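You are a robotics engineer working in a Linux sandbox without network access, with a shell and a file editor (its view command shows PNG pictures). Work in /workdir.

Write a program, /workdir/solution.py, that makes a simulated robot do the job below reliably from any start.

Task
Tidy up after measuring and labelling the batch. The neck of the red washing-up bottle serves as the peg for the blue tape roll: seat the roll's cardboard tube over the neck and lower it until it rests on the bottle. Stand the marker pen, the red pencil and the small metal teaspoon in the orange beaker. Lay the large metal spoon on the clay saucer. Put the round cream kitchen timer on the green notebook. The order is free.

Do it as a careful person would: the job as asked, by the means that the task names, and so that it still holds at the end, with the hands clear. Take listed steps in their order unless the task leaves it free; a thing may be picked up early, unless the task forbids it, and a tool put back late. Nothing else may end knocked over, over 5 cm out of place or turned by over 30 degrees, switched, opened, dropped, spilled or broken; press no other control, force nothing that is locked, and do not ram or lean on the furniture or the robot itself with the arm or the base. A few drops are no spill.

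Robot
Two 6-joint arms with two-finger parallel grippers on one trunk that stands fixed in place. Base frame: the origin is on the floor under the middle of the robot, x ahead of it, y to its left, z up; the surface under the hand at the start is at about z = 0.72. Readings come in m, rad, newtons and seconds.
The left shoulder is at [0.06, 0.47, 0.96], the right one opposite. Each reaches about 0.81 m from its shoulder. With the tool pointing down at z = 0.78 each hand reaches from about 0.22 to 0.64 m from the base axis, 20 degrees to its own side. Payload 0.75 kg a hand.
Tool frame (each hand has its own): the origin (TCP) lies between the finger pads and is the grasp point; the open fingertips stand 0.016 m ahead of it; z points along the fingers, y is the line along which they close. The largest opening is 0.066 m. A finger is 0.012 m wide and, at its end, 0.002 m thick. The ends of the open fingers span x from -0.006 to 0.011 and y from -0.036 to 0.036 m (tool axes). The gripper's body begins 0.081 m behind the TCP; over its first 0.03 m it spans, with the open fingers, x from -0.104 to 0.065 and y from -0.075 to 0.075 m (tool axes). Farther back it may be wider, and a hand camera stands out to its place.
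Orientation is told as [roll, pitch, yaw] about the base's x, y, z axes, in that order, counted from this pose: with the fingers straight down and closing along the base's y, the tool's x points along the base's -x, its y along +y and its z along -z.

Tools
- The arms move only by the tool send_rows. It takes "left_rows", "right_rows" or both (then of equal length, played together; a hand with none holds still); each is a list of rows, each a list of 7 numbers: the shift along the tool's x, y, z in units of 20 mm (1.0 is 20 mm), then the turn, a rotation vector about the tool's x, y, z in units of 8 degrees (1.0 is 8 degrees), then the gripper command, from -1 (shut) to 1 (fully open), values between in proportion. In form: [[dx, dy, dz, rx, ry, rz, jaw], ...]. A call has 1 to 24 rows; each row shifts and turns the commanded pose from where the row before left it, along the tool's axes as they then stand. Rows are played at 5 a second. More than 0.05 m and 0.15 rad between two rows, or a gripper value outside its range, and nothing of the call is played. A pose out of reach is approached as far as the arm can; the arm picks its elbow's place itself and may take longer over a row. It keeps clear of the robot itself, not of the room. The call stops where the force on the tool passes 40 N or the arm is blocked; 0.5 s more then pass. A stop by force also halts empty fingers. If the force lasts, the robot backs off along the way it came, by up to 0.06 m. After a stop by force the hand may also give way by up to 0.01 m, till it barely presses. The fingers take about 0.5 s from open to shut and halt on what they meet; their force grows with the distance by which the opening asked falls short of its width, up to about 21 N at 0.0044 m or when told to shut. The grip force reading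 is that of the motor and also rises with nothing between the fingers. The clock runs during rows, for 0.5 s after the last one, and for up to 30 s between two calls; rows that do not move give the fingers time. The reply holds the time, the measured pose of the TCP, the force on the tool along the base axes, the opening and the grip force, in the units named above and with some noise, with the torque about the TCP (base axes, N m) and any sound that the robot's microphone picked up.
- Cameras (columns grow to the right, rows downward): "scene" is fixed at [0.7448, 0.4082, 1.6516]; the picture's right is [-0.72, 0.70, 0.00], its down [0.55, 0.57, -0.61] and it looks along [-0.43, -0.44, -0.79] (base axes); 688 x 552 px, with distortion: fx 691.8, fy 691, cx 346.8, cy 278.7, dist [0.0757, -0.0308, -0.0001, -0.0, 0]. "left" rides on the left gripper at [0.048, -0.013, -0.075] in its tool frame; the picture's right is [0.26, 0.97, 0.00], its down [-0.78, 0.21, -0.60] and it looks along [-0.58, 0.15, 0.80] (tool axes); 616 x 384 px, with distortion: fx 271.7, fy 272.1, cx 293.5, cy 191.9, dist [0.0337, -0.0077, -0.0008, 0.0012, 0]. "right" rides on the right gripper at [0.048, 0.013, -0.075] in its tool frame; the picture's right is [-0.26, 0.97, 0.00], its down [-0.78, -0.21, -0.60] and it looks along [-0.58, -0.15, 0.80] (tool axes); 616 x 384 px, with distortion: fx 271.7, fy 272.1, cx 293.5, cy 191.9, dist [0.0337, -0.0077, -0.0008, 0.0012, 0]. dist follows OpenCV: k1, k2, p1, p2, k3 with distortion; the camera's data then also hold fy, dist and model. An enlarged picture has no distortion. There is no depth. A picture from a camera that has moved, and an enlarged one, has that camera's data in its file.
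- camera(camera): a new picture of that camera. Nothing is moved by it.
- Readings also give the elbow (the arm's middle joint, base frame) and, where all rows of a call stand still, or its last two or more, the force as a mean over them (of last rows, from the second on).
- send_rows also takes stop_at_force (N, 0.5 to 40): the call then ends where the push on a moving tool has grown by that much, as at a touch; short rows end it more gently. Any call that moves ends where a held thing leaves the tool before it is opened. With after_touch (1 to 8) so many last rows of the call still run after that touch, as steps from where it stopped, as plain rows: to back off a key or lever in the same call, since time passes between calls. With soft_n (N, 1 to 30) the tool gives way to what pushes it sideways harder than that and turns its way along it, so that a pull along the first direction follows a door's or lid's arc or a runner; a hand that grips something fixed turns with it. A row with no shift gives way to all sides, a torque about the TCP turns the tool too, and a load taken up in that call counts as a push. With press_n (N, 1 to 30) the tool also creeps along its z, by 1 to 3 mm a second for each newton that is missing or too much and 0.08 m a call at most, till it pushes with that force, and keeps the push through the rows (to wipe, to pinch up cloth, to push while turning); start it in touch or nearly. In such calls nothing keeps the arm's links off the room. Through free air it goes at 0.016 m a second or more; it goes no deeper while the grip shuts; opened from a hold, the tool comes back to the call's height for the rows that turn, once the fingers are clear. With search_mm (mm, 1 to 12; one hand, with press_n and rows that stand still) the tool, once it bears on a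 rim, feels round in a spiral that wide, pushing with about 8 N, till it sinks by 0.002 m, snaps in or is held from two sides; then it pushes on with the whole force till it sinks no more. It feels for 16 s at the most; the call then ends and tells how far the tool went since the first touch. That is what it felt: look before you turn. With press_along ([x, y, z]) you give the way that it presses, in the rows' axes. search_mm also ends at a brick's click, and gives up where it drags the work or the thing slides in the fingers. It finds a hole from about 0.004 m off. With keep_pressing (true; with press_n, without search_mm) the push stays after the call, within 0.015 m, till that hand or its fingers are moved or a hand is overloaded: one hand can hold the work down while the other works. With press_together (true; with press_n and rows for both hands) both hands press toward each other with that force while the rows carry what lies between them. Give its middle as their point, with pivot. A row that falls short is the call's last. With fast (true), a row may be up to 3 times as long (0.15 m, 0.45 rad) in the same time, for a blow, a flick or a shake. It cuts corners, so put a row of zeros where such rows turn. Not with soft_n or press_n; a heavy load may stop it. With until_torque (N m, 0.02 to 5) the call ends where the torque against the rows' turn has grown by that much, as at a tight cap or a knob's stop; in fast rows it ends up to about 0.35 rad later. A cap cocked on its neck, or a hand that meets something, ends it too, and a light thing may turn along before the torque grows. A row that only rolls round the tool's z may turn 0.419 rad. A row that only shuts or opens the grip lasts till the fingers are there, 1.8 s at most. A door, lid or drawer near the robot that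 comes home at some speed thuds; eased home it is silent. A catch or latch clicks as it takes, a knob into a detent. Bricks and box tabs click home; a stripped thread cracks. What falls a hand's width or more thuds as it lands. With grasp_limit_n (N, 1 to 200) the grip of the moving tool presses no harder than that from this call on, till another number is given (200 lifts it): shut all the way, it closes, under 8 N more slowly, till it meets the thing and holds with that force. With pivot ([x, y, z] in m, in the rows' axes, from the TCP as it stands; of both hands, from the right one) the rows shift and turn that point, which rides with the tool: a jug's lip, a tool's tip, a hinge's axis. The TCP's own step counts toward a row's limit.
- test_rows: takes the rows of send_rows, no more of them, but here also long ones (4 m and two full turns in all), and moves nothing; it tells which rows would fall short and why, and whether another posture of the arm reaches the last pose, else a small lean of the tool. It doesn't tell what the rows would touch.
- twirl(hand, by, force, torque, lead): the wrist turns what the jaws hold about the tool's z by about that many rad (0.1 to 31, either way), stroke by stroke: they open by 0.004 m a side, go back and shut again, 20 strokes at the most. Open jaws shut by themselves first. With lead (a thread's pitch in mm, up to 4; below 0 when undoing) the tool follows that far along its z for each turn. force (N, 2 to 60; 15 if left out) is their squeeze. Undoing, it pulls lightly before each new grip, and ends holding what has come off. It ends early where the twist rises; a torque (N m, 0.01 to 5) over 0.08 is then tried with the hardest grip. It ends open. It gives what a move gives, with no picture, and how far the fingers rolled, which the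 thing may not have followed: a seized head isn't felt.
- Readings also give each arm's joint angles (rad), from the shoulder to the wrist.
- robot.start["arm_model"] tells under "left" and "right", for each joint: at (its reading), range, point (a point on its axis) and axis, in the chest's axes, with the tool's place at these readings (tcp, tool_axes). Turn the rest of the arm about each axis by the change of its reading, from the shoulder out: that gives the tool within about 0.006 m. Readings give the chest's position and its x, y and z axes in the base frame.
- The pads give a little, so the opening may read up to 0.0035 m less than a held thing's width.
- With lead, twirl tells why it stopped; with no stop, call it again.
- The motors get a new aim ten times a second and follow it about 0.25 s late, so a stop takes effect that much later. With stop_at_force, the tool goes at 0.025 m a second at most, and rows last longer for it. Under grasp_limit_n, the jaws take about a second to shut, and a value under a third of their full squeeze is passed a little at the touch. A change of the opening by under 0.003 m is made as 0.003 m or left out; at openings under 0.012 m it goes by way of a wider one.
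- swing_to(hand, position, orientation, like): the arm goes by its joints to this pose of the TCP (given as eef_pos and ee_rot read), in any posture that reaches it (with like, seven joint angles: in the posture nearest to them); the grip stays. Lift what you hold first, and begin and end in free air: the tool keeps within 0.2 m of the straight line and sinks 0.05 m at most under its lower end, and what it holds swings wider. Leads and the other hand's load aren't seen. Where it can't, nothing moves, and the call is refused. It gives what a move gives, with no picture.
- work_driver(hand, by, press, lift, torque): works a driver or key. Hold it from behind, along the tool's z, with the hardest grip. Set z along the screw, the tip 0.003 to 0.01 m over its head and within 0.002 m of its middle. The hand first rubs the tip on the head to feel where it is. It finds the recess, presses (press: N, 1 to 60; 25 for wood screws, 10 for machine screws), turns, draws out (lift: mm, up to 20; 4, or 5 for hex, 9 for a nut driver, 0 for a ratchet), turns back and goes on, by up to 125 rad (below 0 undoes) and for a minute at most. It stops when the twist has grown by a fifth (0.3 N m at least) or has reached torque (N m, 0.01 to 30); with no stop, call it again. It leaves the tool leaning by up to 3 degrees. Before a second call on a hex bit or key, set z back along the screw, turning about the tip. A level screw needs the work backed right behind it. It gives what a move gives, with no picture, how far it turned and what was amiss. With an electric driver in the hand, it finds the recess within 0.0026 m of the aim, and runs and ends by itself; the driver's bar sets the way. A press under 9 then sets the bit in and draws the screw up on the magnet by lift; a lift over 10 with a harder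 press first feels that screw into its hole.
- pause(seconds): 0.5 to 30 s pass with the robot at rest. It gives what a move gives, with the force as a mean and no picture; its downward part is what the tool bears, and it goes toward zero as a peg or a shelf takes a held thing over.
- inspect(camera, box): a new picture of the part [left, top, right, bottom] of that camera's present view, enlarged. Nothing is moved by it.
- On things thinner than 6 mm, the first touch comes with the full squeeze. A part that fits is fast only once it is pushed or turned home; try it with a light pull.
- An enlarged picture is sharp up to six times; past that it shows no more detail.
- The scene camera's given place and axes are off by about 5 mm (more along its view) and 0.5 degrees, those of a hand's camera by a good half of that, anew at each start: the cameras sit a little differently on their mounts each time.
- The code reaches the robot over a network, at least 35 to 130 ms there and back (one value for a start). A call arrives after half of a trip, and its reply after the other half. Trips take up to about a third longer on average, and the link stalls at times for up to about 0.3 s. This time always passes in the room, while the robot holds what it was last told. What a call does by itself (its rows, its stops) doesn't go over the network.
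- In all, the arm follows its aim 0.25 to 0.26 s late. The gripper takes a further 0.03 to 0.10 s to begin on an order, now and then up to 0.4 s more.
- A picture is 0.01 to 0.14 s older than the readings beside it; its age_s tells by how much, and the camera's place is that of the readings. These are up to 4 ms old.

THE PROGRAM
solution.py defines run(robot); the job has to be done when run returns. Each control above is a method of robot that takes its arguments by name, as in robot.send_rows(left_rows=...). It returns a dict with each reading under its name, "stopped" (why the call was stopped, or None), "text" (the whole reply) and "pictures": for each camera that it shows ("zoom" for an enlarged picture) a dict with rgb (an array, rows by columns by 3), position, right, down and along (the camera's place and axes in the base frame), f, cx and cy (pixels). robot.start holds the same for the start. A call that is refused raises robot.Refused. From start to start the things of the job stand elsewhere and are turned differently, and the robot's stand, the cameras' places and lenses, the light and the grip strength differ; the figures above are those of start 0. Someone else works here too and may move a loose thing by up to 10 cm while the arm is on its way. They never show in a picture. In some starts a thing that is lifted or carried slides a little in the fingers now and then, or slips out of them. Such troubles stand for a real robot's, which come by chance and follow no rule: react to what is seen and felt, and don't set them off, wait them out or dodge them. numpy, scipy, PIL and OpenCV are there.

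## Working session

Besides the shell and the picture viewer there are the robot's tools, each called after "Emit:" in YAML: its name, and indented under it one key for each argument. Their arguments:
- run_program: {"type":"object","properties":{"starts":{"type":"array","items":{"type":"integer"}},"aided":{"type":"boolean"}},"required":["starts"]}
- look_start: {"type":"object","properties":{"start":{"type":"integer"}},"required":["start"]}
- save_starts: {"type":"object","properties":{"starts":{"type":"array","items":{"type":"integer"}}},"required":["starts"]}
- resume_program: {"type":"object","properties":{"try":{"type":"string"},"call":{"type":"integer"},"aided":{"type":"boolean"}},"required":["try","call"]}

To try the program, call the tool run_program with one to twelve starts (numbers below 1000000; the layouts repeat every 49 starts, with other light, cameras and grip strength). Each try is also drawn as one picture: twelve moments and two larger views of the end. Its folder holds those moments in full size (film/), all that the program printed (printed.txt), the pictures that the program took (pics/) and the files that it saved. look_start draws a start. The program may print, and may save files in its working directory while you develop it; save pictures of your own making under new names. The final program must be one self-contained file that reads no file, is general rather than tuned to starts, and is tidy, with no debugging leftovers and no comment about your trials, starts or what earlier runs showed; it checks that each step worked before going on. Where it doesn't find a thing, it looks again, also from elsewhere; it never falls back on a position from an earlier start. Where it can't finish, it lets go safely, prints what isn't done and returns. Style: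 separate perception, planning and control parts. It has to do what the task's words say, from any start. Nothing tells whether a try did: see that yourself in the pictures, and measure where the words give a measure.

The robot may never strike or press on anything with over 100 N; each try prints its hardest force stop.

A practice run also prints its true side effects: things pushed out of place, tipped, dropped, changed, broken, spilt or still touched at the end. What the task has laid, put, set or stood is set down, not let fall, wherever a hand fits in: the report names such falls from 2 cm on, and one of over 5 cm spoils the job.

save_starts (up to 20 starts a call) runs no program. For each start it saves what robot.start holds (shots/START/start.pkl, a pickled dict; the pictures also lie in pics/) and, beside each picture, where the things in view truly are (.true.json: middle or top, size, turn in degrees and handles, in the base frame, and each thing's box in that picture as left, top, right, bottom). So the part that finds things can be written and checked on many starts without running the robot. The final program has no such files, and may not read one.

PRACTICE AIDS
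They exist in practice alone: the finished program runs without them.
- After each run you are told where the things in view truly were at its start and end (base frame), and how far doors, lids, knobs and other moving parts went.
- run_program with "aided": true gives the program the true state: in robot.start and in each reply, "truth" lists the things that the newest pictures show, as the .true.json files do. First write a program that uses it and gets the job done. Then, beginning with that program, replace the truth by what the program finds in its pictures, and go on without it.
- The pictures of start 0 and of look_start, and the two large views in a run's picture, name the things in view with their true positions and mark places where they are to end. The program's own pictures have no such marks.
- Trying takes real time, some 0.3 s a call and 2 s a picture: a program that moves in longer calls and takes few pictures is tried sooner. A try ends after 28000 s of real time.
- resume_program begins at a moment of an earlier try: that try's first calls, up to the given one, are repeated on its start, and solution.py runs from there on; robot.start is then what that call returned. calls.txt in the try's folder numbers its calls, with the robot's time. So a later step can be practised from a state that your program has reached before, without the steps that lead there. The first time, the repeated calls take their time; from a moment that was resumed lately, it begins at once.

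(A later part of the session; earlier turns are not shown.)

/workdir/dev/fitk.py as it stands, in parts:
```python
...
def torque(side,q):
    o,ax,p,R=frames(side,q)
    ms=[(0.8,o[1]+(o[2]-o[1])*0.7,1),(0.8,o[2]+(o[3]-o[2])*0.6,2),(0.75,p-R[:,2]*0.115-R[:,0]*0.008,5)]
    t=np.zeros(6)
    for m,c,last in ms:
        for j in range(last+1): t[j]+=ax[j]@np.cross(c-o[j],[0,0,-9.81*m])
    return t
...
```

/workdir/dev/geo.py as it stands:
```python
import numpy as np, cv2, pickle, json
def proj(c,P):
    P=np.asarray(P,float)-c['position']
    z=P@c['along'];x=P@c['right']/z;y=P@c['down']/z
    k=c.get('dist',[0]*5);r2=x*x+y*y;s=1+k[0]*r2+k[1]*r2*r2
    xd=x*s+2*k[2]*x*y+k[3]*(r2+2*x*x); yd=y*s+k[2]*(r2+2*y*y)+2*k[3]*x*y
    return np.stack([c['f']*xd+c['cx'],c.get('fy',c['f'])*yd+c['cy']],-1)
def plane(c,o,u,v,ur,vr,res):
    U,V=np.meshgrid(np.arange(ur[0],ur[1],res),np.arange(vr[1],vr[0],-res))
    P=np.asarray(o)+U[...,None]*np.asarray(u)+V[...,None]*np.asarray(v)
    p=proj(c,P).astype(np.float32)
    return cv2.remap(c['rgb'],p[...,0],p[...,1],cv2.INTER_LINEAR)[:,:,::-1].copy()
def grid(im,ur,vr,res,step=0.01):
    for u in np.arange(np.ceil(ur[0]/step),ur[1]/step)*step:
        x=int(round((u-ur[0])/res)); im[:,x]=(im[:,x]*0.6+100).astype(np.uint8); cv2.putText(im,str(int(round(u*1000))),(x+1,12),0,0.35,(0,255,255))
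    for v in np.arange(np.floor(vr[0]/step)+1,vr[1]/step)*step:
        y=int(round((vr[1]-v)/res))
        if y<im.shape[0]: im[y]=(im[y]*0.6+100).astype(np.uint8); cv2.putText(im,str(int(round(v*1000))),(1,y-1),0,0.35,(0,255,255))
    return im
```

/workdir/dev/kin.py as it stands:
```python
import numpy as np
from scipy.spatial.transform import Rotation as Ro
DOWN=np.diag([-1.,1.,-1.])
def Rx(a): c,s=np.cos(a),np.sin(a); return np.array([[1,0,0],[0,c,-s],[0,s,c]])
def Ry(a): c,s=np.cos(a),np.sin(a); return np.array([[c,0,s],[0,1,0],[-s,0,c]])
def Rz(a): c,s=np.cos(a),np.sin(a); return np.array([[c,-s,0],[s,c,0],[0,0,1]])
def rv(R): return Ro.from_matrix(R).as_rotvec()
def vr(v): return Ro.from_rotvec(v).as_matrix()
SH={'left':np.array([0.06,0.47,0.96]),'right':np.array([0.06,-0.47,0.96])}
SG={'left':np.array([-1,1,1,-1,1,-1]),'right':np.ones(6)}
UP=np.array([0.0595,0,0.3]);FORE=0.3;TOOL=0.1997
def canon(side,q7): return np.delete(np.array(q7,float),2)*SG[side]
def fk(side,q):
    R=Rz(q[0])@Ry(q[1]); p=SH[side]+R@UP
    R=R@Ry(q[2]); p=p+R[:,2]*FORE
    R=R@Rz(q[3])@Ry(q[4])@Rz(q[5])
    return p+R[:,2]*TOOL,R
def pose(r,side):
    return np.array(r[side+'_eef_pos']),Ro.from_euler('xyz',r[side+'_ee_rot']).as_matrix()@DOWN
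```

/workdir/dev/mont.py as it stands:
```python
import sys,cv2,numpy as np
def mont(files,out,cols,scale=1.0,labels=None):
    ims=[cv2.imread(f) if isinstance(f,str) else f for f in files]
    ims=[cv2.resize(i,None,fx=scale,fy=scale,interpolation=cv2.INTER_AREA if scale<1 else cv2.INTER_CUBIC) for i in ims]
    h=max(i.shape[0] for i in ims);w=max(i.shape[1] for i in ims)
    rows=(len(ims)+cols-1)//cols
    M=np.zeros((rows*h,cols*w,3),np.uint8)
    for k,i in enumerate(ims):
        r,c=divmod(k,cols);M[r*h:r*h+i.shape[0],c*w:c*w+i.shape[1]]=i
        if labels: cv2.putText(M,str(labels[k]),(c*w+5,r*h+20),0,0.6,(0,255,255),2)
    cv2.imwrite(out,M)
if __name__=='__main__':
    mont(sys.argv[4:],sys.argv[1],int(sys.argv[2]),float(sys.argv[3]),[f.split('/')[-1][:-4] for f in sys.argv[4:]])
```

```bash
cd /workdir/dev; cat >> kin.py <<'E'
def wrap(a): return (a+np.pi)%(2*np.pi)-np.pi
def ik(side,p,R,near):
    w=p-R[:,2]*TOOL-SH[side];q0=np.arctan2(w[1],w[0]);r=np.hypot(w[0],w[1]);d=np.hypot(r,w[2]);L=np.linalg.norm(UP);o=np.arctan2(UP[0],UP[2])
    e=np.arccos(np.clip((d*d-L*L-FORE**2)/(2*L*FORE),-1,1))
    a=np.arctan2(r,w[2])-np.arctan2(FORE*np.sin(e),L+FORE*np.cos(e))
    q1,q2=a-o,e+o
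    M=(Rz(q0)@Ry(q1+q2)).T@R
    q4=np.arccos(np.clip(M[2,2],-1,1));q3=np.arctan2(M[1,2],M[0,2]);q5=np.arctan2(M[2,1],-M[2,0])
    A=np.array([q0,q1,q2,q3,q4,q5]);B=np.array([q0,q1,q2,wrap(q3+np.pi),-q4,wrap(q5+np.pi)])
    return min((A,B),key=lambda q:np.abs(q-near).sum())
E
python3 -c "
import pickle
from kin import *
from fitk import torque
np.set_printoptions(precision=1,suppress=True,linewidth=200)
d=pickle.load(open('../runs/004_start5/log.pkl','rb'));prev=None
for e in d['log']:
    s=e['side'];q=canon(s,e['r'][s+'_joint angles']);p,R=pose(e['r'],s)
    qc=ik(s,*e['cmd'],q);pf,Rf=fk(s,q)
    if prev is not None: print(s[0],'dq',(qc-prev)*100,'act-cmd',(q-qc)*1000,'tau',torque(s,q)[1:5],'fk',(pf-p)*1000,np.degrees(rv(Rf@R.T)))
    prev=qc
" | head -45
```

```text
l dq [  -7.1  -40.4   28.4  121.1  -17.4 -262.6] act-cmd [ 1.5 16.7 11.1 -6.9 -6.6  8.8] tau [ 5.6  3.3 -0.2  0.2] fk [-0.3 -0.1  0.3] [-0.1  0.  -0. ]
l dq [ -0.9  49.5 -92.3 -94.9  62.6 216.8] act-cmd [  3.4 -14.9  16.2   3.6  -7.8  -5.1] tau [8.5 3.7 0.3 0.1] fk [0.6 0.3 0.1] [-0.  -0.1 -0.1]
l dq [ 10.6 -75.6 127.   30.2 -51.  -83.5] act-cmd [ -6.6   9.7  -5.6 -10.    0.9   5.4] tau [3.7 3.  0.  0.2] fk [-0.2 -0.2 -0.1] [-0.1  0.   0. ]
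l dq [ -53.9   48.6  -73.2   42.6   32.  -160.7] act-cmd [  0.3 -17.5  21.6   4.5 -10.5  -1.8] tau [ 6.8  3.4 -0.2  0.1] fk [ 0.3 -0.  -0.1] [0.1 0.1 0. ]
l dq [ 48.5 -60.3  62.9   2.3  -6.1   6.5] act-cmd [ -3.8  12.    0.5  -4.8 -10.2   1. ] tau [ 3.4  3.4 -0.2  0.1] fk [-0.2 -0.3  0.2] [-0.1 -0.  -0.1]
l dq [-20.5  71.1 -51.8  -4.  -10.8 -20.1] act-cmd [ -0.4 -13.4   8.7   2.   -1.6   1. ] tau [ 7.   3.  -0.2  0. ] fk [-0.1  0.  -0.1] [0.1 0.1 0. ]
l dq [ -0.7 -25.8  -2.9 -18.2  39.4 -44.7] act-cmd [ -2.5  17.9  12.    1.3 -11.    7.2] tau [ 6.1  3.3 -0.1 -0.1] fk [0.1 0.1 0.5] [-0.1 -0.  -0.2]
l dq [  8.7  13.3  -4.1 -15.9 -30.9 192.3] act-cmd [ -5.  -14.8  13.1   1.6   2.2  -8.3] tau [6.8 3.4 0.  0.2] fk [-0.2  0.  -0.3] [ 0.  0. -0.]
l dq [ 19.1  11.9 -14.1 -49.4  -3.2 118.9] act-cmd [ -3.8 -18.4  16.9   3.7  -7.9  -1.5] tau [7.5 3.5 0.3 0.1] fk [ 0.5 -0.   0.6] [-0.1 -0.2  0. ]
l dq [-12.4   3.  -25.8  38.9  37.6 -27.5] act-cmd [  1.2 -15.   13.4  -2.9  -3.7   6.1] tau [7.8 3.6 0.1 0.1] fk [0.3 0.5 0.5] [ 0.  -0.1 -0. ]
l dq [-16.2 -27.1  46.8  13.2  -5.6 -65.7] act-cmd [ 3.3 16.9 -2.7 -2.8 -3.6  5.9] tau [6.2 3.3 0.  0. ] fk [ 0.3 -0.1  0.2] [-0.   0.1 -0. ]
l dq [  -3.1   33.8  -16.2    7.6  -31.2 -112.4] act-cmd [  1.7 -10.4   7.8  -2.    5.8   5.7] tau [ 7.6  3.1 -0.1  0.1] fk [-0.1  0.2 -0.6] [ 0.   0.2 -0. ]
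l dq [ 10.8   0.1 -46.2  -9.8  56.3  77.1] act-cmd [ -3.  -10.7   7.   -0.4  -0.1  -4.2] tau [ 8.1  3.6 -0.   0. ] fk [0.3 0.3 0.3] [0.  0.1 0. ]
l dq [  22.1  -38.3   91.9   29.3  -48.7 -189.5] act-cmd [-3.5 11.7 -0.5 -8.6 -4.5  4.6] tau [ 5.4  2.8 -0.2 -0.1] fk [ 0.1 -0.4  0.3] [-0.  -0.1 -0. ]
l dq [-22.4  -2.6 -28.3  -7.2  30.7   2.1] act-cmd [  4.    7.2  19.3  -0.  -14.5  -1.9] tau [ 5.7  3.3 -0.2 -0.1] fk [-0.  -0.1 -0.1] [-0.  0. -0.]
l dq [  6.4  22.4  -9.3  -0.8 -23.9  50.2] act-cmd [ -4.3 -17.8  12.3  -0.6   4.7  -2.7] tau [ 6.8  3.3 -0.2  0. ] fk [-0.5  0.  -0.3] [ 0.1  0.1 -0. ]
l dq [ 34.9 -32.1  30.2 -63.8 -13.8 263.4] act-cmd [ -1.3  11.4  16.6 -10.1  -7.1   2.5] tau [5.2 3.4 0.2 0.1] fk [-0.1  0.   0.1] [0. 0. 0.]
l dq [ -35.9   30.2   21.   120.9   -4.1 -352.7] act-cmd [ -4.8 -16.5  10.6  -0.7 -12.6   5.7] tau [ 5.5  2.  -0.2 -0.3] fk [-0.4 -0.4 -0.2] [-0.1  0.   0. ]
l dq [ -16.1   45.2 -144.2  -31.4   80.1   58.8] act-cmd [  1.4 -16.6  23.9  -0.7 -10.5  -7.7] tau [ 9.   3.6 -0.3 -0.1] fk [0.1 0.3 0.3] [ 0.  0. -0.]
l dq [  3.2 -34.1  62.1 -38.2 -34.9  -7.6] act-cmd [-4.6 26.1 -6.3  7.5  3.8 -3.6] tau [ 7.6  3.4 -0.1 -0. ] fk [0.  0.1 0.3] [-0.1 -0.  -0.1]
l dq [ 29.8 -29.   44.1 -52.1 -32.1 312.1] act-cmd [ 1.5 -5.3 13.2 -8.5 -2.9  8.1] tau [5.9 3.5 0.3 0.1] fk [0.4 0.3 0. ] [ 0.  0. -0.]
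l dq [ -28.4   13.7  -19.5   43.5   20.8 -230.3] act-cmd [  2.4 -15.1  13.4  -2.   -5.    2.4] tau [ 6.6  3.4 -0.   0. ] fk [-0.4  0.2 -0.8] [0.  0.2 0. ]
l dq [  0.   0.   0.  -0.   0. -80.] act-cmd [  0.4 -13.1   7.4  -2.   -5.   10.4] tau [ 6.6  3.4 -0.1 -0. ] fk [-0.1 -0.1  0.3] [-0.  -0.  -0.1]
l dq [  0.   0.   0.   0.   0. -77.] act-cmd [  0.4 -13.1   7.4  -2.   -9.    6.4] tau [ 6.6  3.4 -0.  -0. ] fk [ 0.3 -0.4  0.5] [-0.2 -0.1 -0. ]
l dq [  0.   0.   0.  -0.   0. 237.] act-cmd [  0.4 -11.1   6.4  -3.   -2.   -1.6] tau [ 6.7  3.5 -0.   0.1] fk [ 0.1 -0.1 -0.1] [ 0.1  0.  -0.1]
l dq [-0.  0.  0.  0. -0. 77.] act-cmd [  0.4 -11.1   6.4  -3.    0.    1.4] tau [6.7 3.5 0.  0.1] fk [-0.1  0.3 -0.1] [ 0.1 -0.  -0.1]
r dq [ 213.1   64.6 -104.6  -38.5   60.3  145.1] act-cmd [ -1.7  -4.9 -10.    2.9   6.   -9.6] tau [ 9.3  3.5  0.3 -0.1] fk [ 0.8 -0.2  0.1] [ 0.1 -0.  -0. ]
r dq [ -51.1  -70.8  159.1   33.6 -104.6 -269.2] act-cmd [ 5.6 15.7 -9.4  8.8  1.8 -5.8] tau [ 5.5  2.4 -0.   0. ] fk [-0.1  0.1 -0.1] [-0.1  0.   0.1]
r dq [ 32.8  -7.3 -43.    2.3  38.4  97. ] act-cmd [ -6.   -0.5  13.6   9.6  -5.1 -14.1] tau [6.  3.5 0.  0.1] fk [-0.1 -0.1  0.4] [-0.   0.1  0. ]
r dq [-16.4  -8.   56.  -12.1 -39.9 135.5] act-cmd [ -3.1   0.6  -4.5  12.9  -3.4 -18.4] tau [ 4.6  2.5  0.1 -0. ] fk [-0.1 -0.4  0. ] [-0.   0.1 -0. ]
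r dq [   3.2    8.9  -48.7   12.    29.6 -141.3] act-cmd [ -3.4 -17.9  16.6   4.  -11.3  -5.4] tau [5.9 3.5 0.  0.1] fk [-0.1 -0.2 -0.1] [-0.1  0.   0. ]
r dq [ -19.   -16.3   33.6   20.4  -13.8 -145.2] act-cmd [-0.  14.4 -4.2  9.6 -2.4 -7.5] tau [ 4.8  3.1 -0.1  0.1] fk [-0.1  0.2  0.3] [ 0. -0.  0.]
r dq [ 25.9  17.4 -36.4 -37.7  25.8 283.5] act-cmd [ -4.2 -14.4   7.3   9.5  -3.3 -11.2] tau [ 5.9  3.4  0.2 -0. ] fk [ 0.1 -0.1  0.1] [ 0.   0.1 -0. ]
r dq [ 15.5  35.5 -49.1 -21.5 -16.4 -62.6] act-cmd [ -0.7 -18.3  15.8   2.9   3.9   9. ] tau [8.1 3.7 0.2 0.2] fk [-0.  -0.3 -0.5] [-0.1  0.1  0.1]
r dq [  4.1 -19.6  68.7  40.3 -28.6 -90.7] act-cmd [-4.  19.1 -6.3 -9.1 -3.1  3.4] tau [6.4 2.7 0.  0.1] fk [0.1 0.  0.4] [ 0.  -0.   0.1]
r dq [-49.  -10.7  14.9  -4.3   9.2 -82.7] act-cmd [  4.1  16.2  -0.9  17.3 -13.5  -5.3] tau [ 5.6  2.5 -0.   0. ] fk [-0.4 -0.4  0. ] [-0.1  0.1  0.1]
r dq [ 14.9  -0.1 -15.5  61.5   0.3 -77.8] act-cmd [ -4.8 -16.2  15.8   4.8  -6.9  -2.8] tau [ 5.9  3.1 -0.2  0. ] fk [-0.2 -0.2 -0.3] [-0.1  0.1 -0. ]
r dq [ 19.6  -0.8 -25.1 -36.2  17.9  71.1] act-cmd [ -2.1 -10.5  13.6   8.6  -8.4  -8.7] tau [ 6.4  3.5 -0.1  0.2] fk [-0.3  0.3  0.4] [0.1 0.  0.2]
r dq [ -0.5 -16.   65.9 -91.6 -16.  291.2] act-cmd [  5.5 -19.4  -1.5  -2.9 -11.9   4.3] tau [ 4.2  2.4  0.2 -0.2] fk [ 0.2 -0.5 -0. ] [-0.1  0.  -0.1]
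r dq [ -42.2    4.4  -50.3  116.9   15.8 -343.5] act-cmd [  0.9 -16.3  16.3  10.5  -8.   -7.7] tau [ 5.6  3.5 -0.3  0.1] fk [-0.1  0.2  0.1] [-0.  -0.1  0. ]
r dq [ 42.4  30.    0.3 -44.5 -55.2 131.2] act-cmd [ -2.6 -19.   14.4  13.8   2.3 -12.9] tau [ 6.8  3.  -0.   0.3] fk [ 0.3 -0.1 -0.5] [-0.1  0.  -0. ]
r dq [ 13.  -37.4   9.3 -15.2  40.2  46.7] act-cmd [ -2.9  13.8   2.6  -1.4 -17.6  -3.1] tau [5.3 3.5 0.1 0.2] fk [-0.3 -0.2 -0.2] [0.  0.1 0. ]
r dq [ 15.1  29.6 -12.4 -41.5  41.5 177.4] act-cmd [  6.2 -18.1  12.7  -4.9 -10.7  -2.4] tau [ 6.2  2.8  0.3 -0.2] fk [-0.2  0.3  0.1] [0.  0.  0.1]
r dq [ -29.4   23.1  -62.1   84.7   -7.2 -333.5] act-cmd [  4.  -15.4  15.5  -6.4 -10.1   0.8] tau [ 8.2  3.7 -0.2  0.1] fk [-0.1  0.3 -0.3] [ 0.  -0.   0.1]
r dq [ 23.7 -12.   25.7 -60.9   2.9 277.4] act-cmd [ -0.2 -16.6  11.3  -2.2  -8.6  -4.7] tau [ 7.4  3.4  0.2 -0. ] fk [0.1 0.5 0.7] [0.2 0.  0.1]
```

```bash
cd /workdir; cat > solution.py <<'E'
import sys; sys.path.insert(0,'/workdir/dev')
import numpy as np, pickle, time
from kin import *
from geo import proj
np.set_printoptions(precision=3,suppress=True,linewidth=200)
class Arm:
    def __init__(s,robot,side,log):
        s.robot=robot;s.side=side;s.p,s.R=pose(robot.start,side);s.jaw=1;s.log=log;s.r=robot.start
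        s.qc=s.q
    @property
    def q(s): return canon(s.side,s.r[s.side+'_joint angles'])
    def rep(s,tag):
        pm,Rm=pose(s.r,s.side)
        print(tag,s.side,round(s.r['t'],1),s.p,'err mm',((pm-s.p)*1000).round(1),'deg',np.degrees(rv(Rm@s.R.T)).round(1),s.r[s.side+'_contact_force'],'q',s.q,'dq',((s.q-s.qc)*1000).round(),s.r['stopped'])
    def jmove(s,q,jaw=None):
        if jaw is not None: s.jaw=jaw
        q=np.array(q,float);n=1
        while True:
            P=[fk(s.side,s.qc+(q-s.qc)*i/n) for i in range(1,n+1)];rows=[];p,R=s.p,s.R
            for a,b in P: rows.append([*(R.T@(a-p)/0.02),*(rv(R.T@b)/np.radians(8)),s.jaw]);p,R=a,b
            A=np.array(rows)
            if np.linalg.norm(A[:,:3],axis=1).max()<2.2 and np.linalg.norm(A[:,3:6],axis=1).max()<1.05 and np.abs(q-s.qc).max()/n<0.2: break
            n+=1
        for i in range(0,n,24): s.r=s.robot.send_rows(**{s.side+'_rows':A[i:i+24].tolist()})
        s.p,s.R,s.qc=p,R,q;s.rep('jmove')
    def swing(s,q):
        q=np.array(q,float);p,R=fk(s.side,q);t0=time.time()
        try: s.r=s.robot.swing_to(hand=s.side,position=p.tolist(),orientation=Ro.from_matrix(R@DOWN).as_euler('xyz').tolist(),like=np.insert(q*SG[s.side],2,0).tolist())
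        except s.robot.Refused as e: print('refused',e);return
        s.p,s.R,s.qc=p,R,q;s.rep('swing %.1f'%(time.time()-t0));print(s.r['text'][:300].replace('\n',' | '))
def zoom(robot,c,P,size):
    (cx,cy),=proj(c,np.array([P]))
    h=max(size*c['f']/np.linalg.norm(c['position']-P)*0.5,57)
    box = [int(max(0,cx-h)), int(max(0,cy-h*0.8)), int(min(688,cx+h)), int(min(552,cy+h*0.8))]
    return robot.inspect(camera='scene', box=box)['pictures']['zoom']
def run(robot):
    log=[];c=robot.start['pictures']['scene']
    L,Rr=Arm(robot,'left',log),Arm(robot,'right',log)
    Rr.swing([0,-0.9,2.2,0,1.6,0]);Rr.jmove(Rr.qc)
    P=np.array([0.40,0.12,0.90]);v=c['position']-P;v/=np.linalg.norm(v);print(v)
    grip=[]
    z=np.cross(v,np.cross(v,[0,0,1]));z/=np.linalg.norm(z)
    for name,jaw in (('y',1),('x',1),('x',-1),('-x',1)):
        if name=='y': R=np.c_[np.cross(v,z),v,z]
        elif name=='-x': R=np.c_[-v,np.cross(z,-v),z]
        else: R=np.c_[v,np.cross(z,v),z]
        q=ik('left',P,R,L.qc);print(name,q)
        if np.abs(q[3:]).max()>3.0: R=R@Rz(0.3);q=ik('left',P,R,L.qc)
        L.jmove(q,jaw);L.jmove(q)
        grip.append(dict(name=name,r=L.r,pic=zoom(robot,c,P-R[:,2]*0.1,0.4),pic2=zoom(robot,c,P-R[:,2]*0.03,0.16),hand=robot.camera(camera='left')['pictures']['left'],
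           hz=robot.inspect(camera='left',box=[170,60,430,220])['pictures']['zoom']))
    L.jmove([-0.9,0.0,2.0,0,1.1,0],1)
    L.jmove([-0.9,0.0,2.2,0,-0.6,0]);L.jmove([-0.9,0.0,2.0,0,1.1,0])
    L.jmove([-0.9,0.0,2.2,0.8,-0.6,0.7]);L.jmove([-0.9,0.0,2.0,-0.5,1.1,0])
    L.jmove([-0.9,0.0,2.0,1.4,0.15,0]);L.jmove([-0.9,0.0,2.0,-1.4,0.15,0])
    L.swing([-0.9,0.0,2.2,0.8,-0.6,0.7]);L.jmove(L.qc);L.swing([-0.9,0.0,2.0,-0.5,1.1,2.5]);L.swing([-0.9,0.0,2.0,0.5,1.1,-2.5]);L.jmove(L.qc+0.01)
    L.jmove([-1.3,0.3,1.5,0,0.5,0]);L.jmove([-1.3,1.15,0.45,0,0.3,0]);L.jmove([-1.3,1.2,0.3,0,0.3,0]);L.jmove([-1.3,1.21,0.25,0,0.3,0]);L.jmove([-1.3,1.0,0.8,0,0.3,0])
    pickle.dump(dict(start=robot.start,grip=grip),open('log.pkl','wb'))
E
```

```text
(no output)
```

Emit:
run_program:
  starts: [5]
  aided: true

```text
start 5: the program ran to its end; ended at 67 s after 43 calls; force stops 0; side effects: none; picture: runs/005_start5/film.png
truly, at the start (base frame, m): kitchen timer middle [0.511, -0.165, 0.737], turned 36.0 degrees; notebook middle [0.358, -0.365, 0.726], turned -13.0 degrees; spoon middle [0.256, 0.264, 0.729], turned 101.0 degrees; plant saucer middle [0.401, 0.363, 0.734], turned 95.0 degrees; marker pen middle [0.426, 0.024, 0.729], turned -179.0 degrees; orange beaker middle [0.578, -0.016, 0.778], turned -177.0 degrees; pencil middle [0.261, -0.035, 0.724], turned -98.0 degrees; teaspoon middle [0.339, -0.096, 0.727], turned -94.0 degrees; masking tape middle [0.389, 0.153, 0.732], turned -159.0 degrees; washing-up liquid middle [0.666, 0.095, 0.832], turned -50.0 degrees; dial middle [0.511, -0.165, 0.768], turned to 0.0 degrees (shut 0.0, open 355.0)
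truly, at the end (base frame, m): kitchen timer middle [0.511, -0.165, 0.737], turned 36.0 degrees; notebook middle [0.358, -0.365, 0.726], turned -13.0 degrees; spoon middle [0.256, 0.264, 0.729], turned 101.0 degrees; plant saucer middle [0.401, 0.363, 0.734], turned 95.0 degrees; marker pen middle [0.426, 0.024, 0.729], turned -179.0 degrees; orange beaker middle [0.578, -0.016, 0.778], turned -177.0 degrees; pencil middle [0.261, -0.035, 0.724], turned -98.0 degrees; teaspoon middle [0.339, -0.096, 0.727], turned -94.0 degrees; masking tape middle [0.389, 0.153, 0.732], turned -159.0 degrees; washing-up liquid middle [0.666, 0.095, 0.832], turned -50.0 degrees; dial middle [0.511, -0.165, 0.768], turned to 0.0 degrees (shut 0.0, open 355.0)
truly, parts that move: dial turns from 0 (shut) to 355 (open) degrees: 0 at the start, 0 to 0 on the way, 0 at the end
t_force: [1.5, -5.2, 3.5] | left_torque: [0.21, 0.11, 0.24] | left_gripper_width: 0.0659 | left_gripper_force: 0.1 | left_joint angles: [0.902, 0.009, 0.0, 2.201, -0.798, -0.597, -0.7] | left_elbow: [0.0991, 0.4211,
jmove left 50.0 [0.296 0.043 1.05 ] err mm [ 0.2 -0.6 -5.6] deg [0.5 0.5 0. ] [1.2, -5.3, 4.2] q [-0.901  0.009  2.203  0.798 -0.597  0.7  ] dq [-1.  9.  3. -2.  3.  0.] None
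swing 1.7 left 52.7 [0.211 0.143 0.955] err mm [-0.6  4.2 -7.8] deg [1.3 0.2 0.2] [-4.4, 6.4, -3.3] q [-0.901  0.009  2.014 -0.487  1.093  2.494] dq [-1.  9. 14. 13. -7. -6.] None
t: 52.7 | left_eef_pos: [0.2099, 0.1473, 0.9476] | left_ee_rot: [0.342, -0.276, 3.063] | left_contact_force: [-4.4, 6.4, -3.3] | left_torque: [-0.12, -0.32, 0.13] | left_gripper_width: 0.0659 | left_gripper_force: 0.0 | left_joint angles: [0.901, 0.009, 0.0, 2.014, 0.487, 1.093, -2.494] | left_elbow: [0.0991, 0.421
swing 2.7 left 57.1 [0.344 0.249 0.955] err mm [-2.7  1.3 -5.9] deg [ 0.6  1.  -0.1] [-3.4, 3.5, -1.4] q [-0.899  0.009  2.009  0.492  1.1   -2.494] dq [ 1.  9.  9. -8.  0.  6.] None
t: 57.1 | left_eef_pos: [0.3415, 0.2504, 0.9495] | left_ee_rot: [-0.346, -0.279, 1.422] | left_contact_force: [-3.4, 3.5, -1.4] | left_torque: [-0.02, 0.11, 0.02] | left_gripper_width: 0.0659 | left_gripper_force: 0.1 | left_joint angles: [0.899, 0.009, 0.0, 2.009, -0.492, 1.1, 2.494] | left_elbow: [0.0991, 0.4211,
jmove left 57.9 [0.345 0.257 0.95 ] err mm [-1.  -2.7 -0.6] deg [-0.5  0.  -0.1] [-0.7, -1.0, 3.7] q [-0.894  0.01   2.009  0.504  1.103 -2.491] dq [-4.  0. -1. -6. -7. -1.] None
jmove left 62.4 [ 0.217 -0.095  1.028] err mm [  0.4   3.5 -10.4] deg [1.4 0.7 0.6] [-3.3, 15.3, -0.5] q [-1.299  0.305  1.513  0.009  0.51  -0.016] dq [  1.   5.  13.   9.  10. -16.] None
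jmove left 64.4 [ 0.271 -0.288  0.955] err mm [  1.2   2.  -15. ] deg [1.8 0.3 0.1] [-8.2, 30.4, 0.6] q [-1.299  1.159  0.461 -0.     0.312  0.003] dq [ 1.  9. 11. -0. 12.  3.] None
jmove left 65.2 [ 0.273 -0.296  0.989] err mm [ 2.   0.8 -9. ] deg [1.5 0.2 0.3] [-5.5, 19.5, 6.8] q [-1.299  1.223  0.267  0.007  0.337 -0.002] dq [  1.  23. -33.   7.  37.  -2.] None
jmove left 66.0 [ 0.273 -0.297  1.006] err mm [  2.2   0.9 -15.9] deg [1.9 0.5 0.3] [-2.7, 10.4, 3.7] q [-1.299  1.223  0.251  0.014  0.319 -0.012] dq [  1.  13.   1.  14.  19. -12.] None
jmove left 67.2 [ 0.26  -0.252  0.903] err mm [  0.4   3.8 -40.7] deg [3.1 0.8 0.3] [9.7, -31.7, -7.4] q [-1.3    1.059  0.792  0.017  0.305 -0.016] dq [  0.  59.  -8.  17.   5. -16.] None
```

```bash
cd /workdir; grep -v '^t:' runs/005_start5/printed.txt | cut -c1-230 | head -28; cd dev; python3 -c "
from geo import *
from kin import *
from mont import *
d=pickle.load(open('../runs/005_start5/log.pkl','rb'));ims=[];im2=[]
for g in d['grip']:
    p,R=pose(g['r'],'left');u=R[:,0] if g['name']=='y' else R[:,1]
    ur,vr_=(-0.13,0.13),(-0.04,0.26)
    im=plane(g['pic'],p,u,-R[:,2],ur,vr_,0.0004);im=(255*(im/255.)**0.55).astype(np.uint8)
    if g['name']!='-x': ims.append(grid(im,ur,vr_,0.0004,0.02))
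    ur,vr_=(-0.065,0.065),(-0.04,0.1)
    im=plane(g['pic2'],p,u,-R[:,2],ur,vr_,0.0002);im=(255*(im/255.)**0.55).astype(np.uint8)
    if g['name']!='-x': im2.append(grid(im,ur,vr_,0.0002,0.01))
mont(ims+im2,'g.png',3)
"
```

```text
swing 1.4 right 2.1 [ 0.199 -0.47   1.079] err mm [ 0.4 -0.2 -0.2] deg [-0.2  1.   0.2] [5.0, 1.9, 9.3] q [ 0.005 -0.887  2.194 -0.003  1.609  0.002] dq [ 5. 13. -6. -3.  9.  2.] None
jmove right 3.0 [ 0.199 -0.47   1.079] err mm [ 0.2 -0.3 -0.6] deg [-0.2  1.   0.1] [5.5, 2.9, 8.6] q [ 0.003 -0.887  2.196 -0.003  1.609  0.   ] dq [ 3. 13. -4. -3.  9.  0.] None
[ 0.681 -0.065  0.73 ]
y [-1.045  0.334  1.912  1.146  0.71  -0.226]
jmove left 6.8 [0.4  0.12 0.9 ] err mm [ 2.3 -0.6  8. ] deg [-1.  -0.1  0.9] [0.5, -2.3, 4.5] q [-1.042  0.323  1.901  1.129  0.719 -0.22 ] dq [  3. -11. -11. -17.   9.   6.] None
jmove left 7.6 [0.4  0.12 0.9 ] err mm [ 1.6 -0.5  7. ] deg [-0.7 -0.3  0.6] [0.8, -1.1, 5.7] q [-1.044  0.323  1.902  1.133  0.719 -0.22 ] dq [  1. -11. -10. -13.   9.   6.] None
x [-1.045  0.334  1.912  1.146  0.71   1.345]
jmove left 11.1 [0.4  0.12 0.9 ] err mm [ 1.1 -0.5  5.3] deg [-0.9 -0.4  0.4] [2.3, -1.3, 3.4] q [-1.045  0.325  1.909  1.147  0.712  1.337] dq [ 0. -9. -3.  1.  2. -8.] None
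jmove left 11.9 [0.4  0.12 0.9 ] err mm [ 1.1 -0.5  5.3] deg [-0.8 -0.4  0.4] [0.4, -2.5, 4.0] q [-1.045  0.325  1.909  1.148  0.712  1.337] dq [ 0. -9. -3.  2.  2. -8.] None
x [-1.045  0.334  1.912  1.146  0.71   1.345]
jmove left 13.5 [0.4  0.12 0.9 ] err mm [ 1.1 -0.7  5. ] deg [-0.7 -0.6 -0. ] [1.4, -4.6, 4.5] q [-1.045  0.325  1.911  1.155  0.71   1.337] dq [ 0. -9. -1.  9. -0. -8.] None
jmove left 14.3 [0.4  0.12 0.9 ] err mm [ 1.1 -0.5  4.8] deg [-0.6 -0.5  0. ] [1.9, -4.3, 3.8] q [-1.045  0.325  1.913  1.155  0.71   1.335] dq [  0.  -9.   1.   9.  -0. -10.] None
-x [-1.045  0.334  1.912  1.146  0.71  -1.797]
jmove left 19.8 [0.4  0.12 0.9 ] err mm [-0.4  0.5  3. ] deg [ 0.2 -0.1 -0.2] [-4.7, 7.7, 1.0] q [-1.047  0.326  1.913  1.138  0.714 -1.782] dq [-2. -8.  1. -8.  4. 15.] None
jmove left 20.6 [0.4  0.12 0.9 ] err mm [-0.3  0.3  3.2] deg [-0.1 -0.1  0.1] [-3.7, 4.0, 4.2] q [-1.045  0.326  1.913  1.14   0.714 -1.789] dq [ 0. -8.  1. -6.  4.  8.] None
jmove left 23.8 [0.272 0.203 0.936] err mm [ 1.3 -2.5 -3.7] deg [ 0.4 -0.1  0.1] [8.7, -11.0, -1.4] q [-0.904  0.016  1.993  0.005  1.096 -0.007] dq [-4. 16. -7.  5. -4. -7.] None
jmove left 26.9 [0.372 0.077 1.078] err mm [ 3.1 -1.1 -7.5] deg [1.1 0.7 0.5] [8.7, -10.6, -2.2] q [-0.901  0.014  2.194 -0.017 -0.585  0.017] dq [ -1.  14.  -6. -17.  15.  17.] None
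jmove left 29.7 [0.272 0.203 0.936] err mm [-0.3 -0.1 -5.8] deg [ 0.2  0.3 -0.1] [-2.7, 1.0, -6.5] q [-0.901  0.012  2.005 -0.002  1.089  0.003] dq [ -1.  12.   5.  -2. -11.   3.] None
jmove left 33.3 [0.296 0.043 1.05 ] err mm [ 2.7 -1.4 -5.6] deg [0.8 0.4 0.5] [6.5, -11.5, -2.4] q [-0.901  0.012  2.194  0.798 -0.585  0.702] dq [-1. 12. -6. -2. 15.  2.] None
jmove left 37.5 [0.211 0.143 0.955] err mm [ 1.   1.7 -5.2] deg [ 0.8 -0.2 -0.2] [2.3, -2.8, -6.1] q [-0.901  0.01   2.004 -0.489  1.096  0.002] dq [-1. 10.  4. 11. -4.  2.] None
jmove left 41.2 [0.4   0.089 1.048] err mm [ 1.2  0.7 -5.3] deg [0.4 0.5 0.6] [2.3, -2.0, -1.1] q [-0.901  0.009  2.     1.388  0.159  0.007] dq [ -1.   9.   0. -12.   9.   7.] None
jmove left 45.9 [0.354 0.052 1.048] err mm [-0.2 -0.9 -4.3] deg [ 0.7 -0.2 -0.4] [-2.8, 0.2, -0.5] q [-0.901  0.009  2.    -1.395  0.152  0.007] dq [-1.  9.  0.  5.  2.  7.] None
swing 2.1 left 49.1 [0.296 0.043 1.05 ] err mm [ 0.4 -0.7 -5.3] deg [0.5 0.5 0.1] [1.5, -5.2, 3.5] q [-0.902  0.009  2.201  0.798 -0.597  0.7  ] dq [-2.  9.  1. -2.  3.  0.] None
jmove left 50.0 [0.296 0.043 1.05 ] err mm [ 0.2 -0.6 -5.6] deg [0.5 0.5 0. ] [1.2, -5.3, 4.2] q [-0.901  0.009  2.203  0.798 -0.597  0.7  ] dq [-1.  9.  3. -2.  3.  0.] None
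swing 1.7 left 52.7 [0.211 0.143 0.955] err mm [-0.6  4.2 -7.8] deg [1.3 0.2 0.2] [-4.4, 6.4, -3.3] q [-0.901  0.009  2.014 -0.487  1.093  2.494] dq [-1.  9. 14. 13. -7. -6.] None
swing 2.7 left 57.1 [0.344 0.249 0.955] err mm [-2.7  1.3 -5.9] deg [ 0.6  1.  -0.1] [-3.4, 3.5, -1.4] q [-0.899  0.009  2.009  0.492  1.1   -2.494] dq [ 1.  9.  9. -8.  0.  6.] None
jmove left 57.9 [0.345 0.257 0.95 ] err mm [-1.  -2.7 -0.6] deg [-0.5  0.  -0.1] [-0.7, -1.0, 3.7] q [-0.894  0.01   2.009  0.504  1.103 -2.491] dq [-4.  0. -1. -6. -7. -1.] None
jmove left 62.4 [ 0.217 -0.095  1.028] err mm [  0.4   3.5 -10.4] deg [1.4 0.7 0.6] [-3.3, 15.3, -0.5] q [-1.299  0.305  1.513  0.009  0.51  -0.016] dq [  1.   5.  13.   9.  10. -16.] None
```

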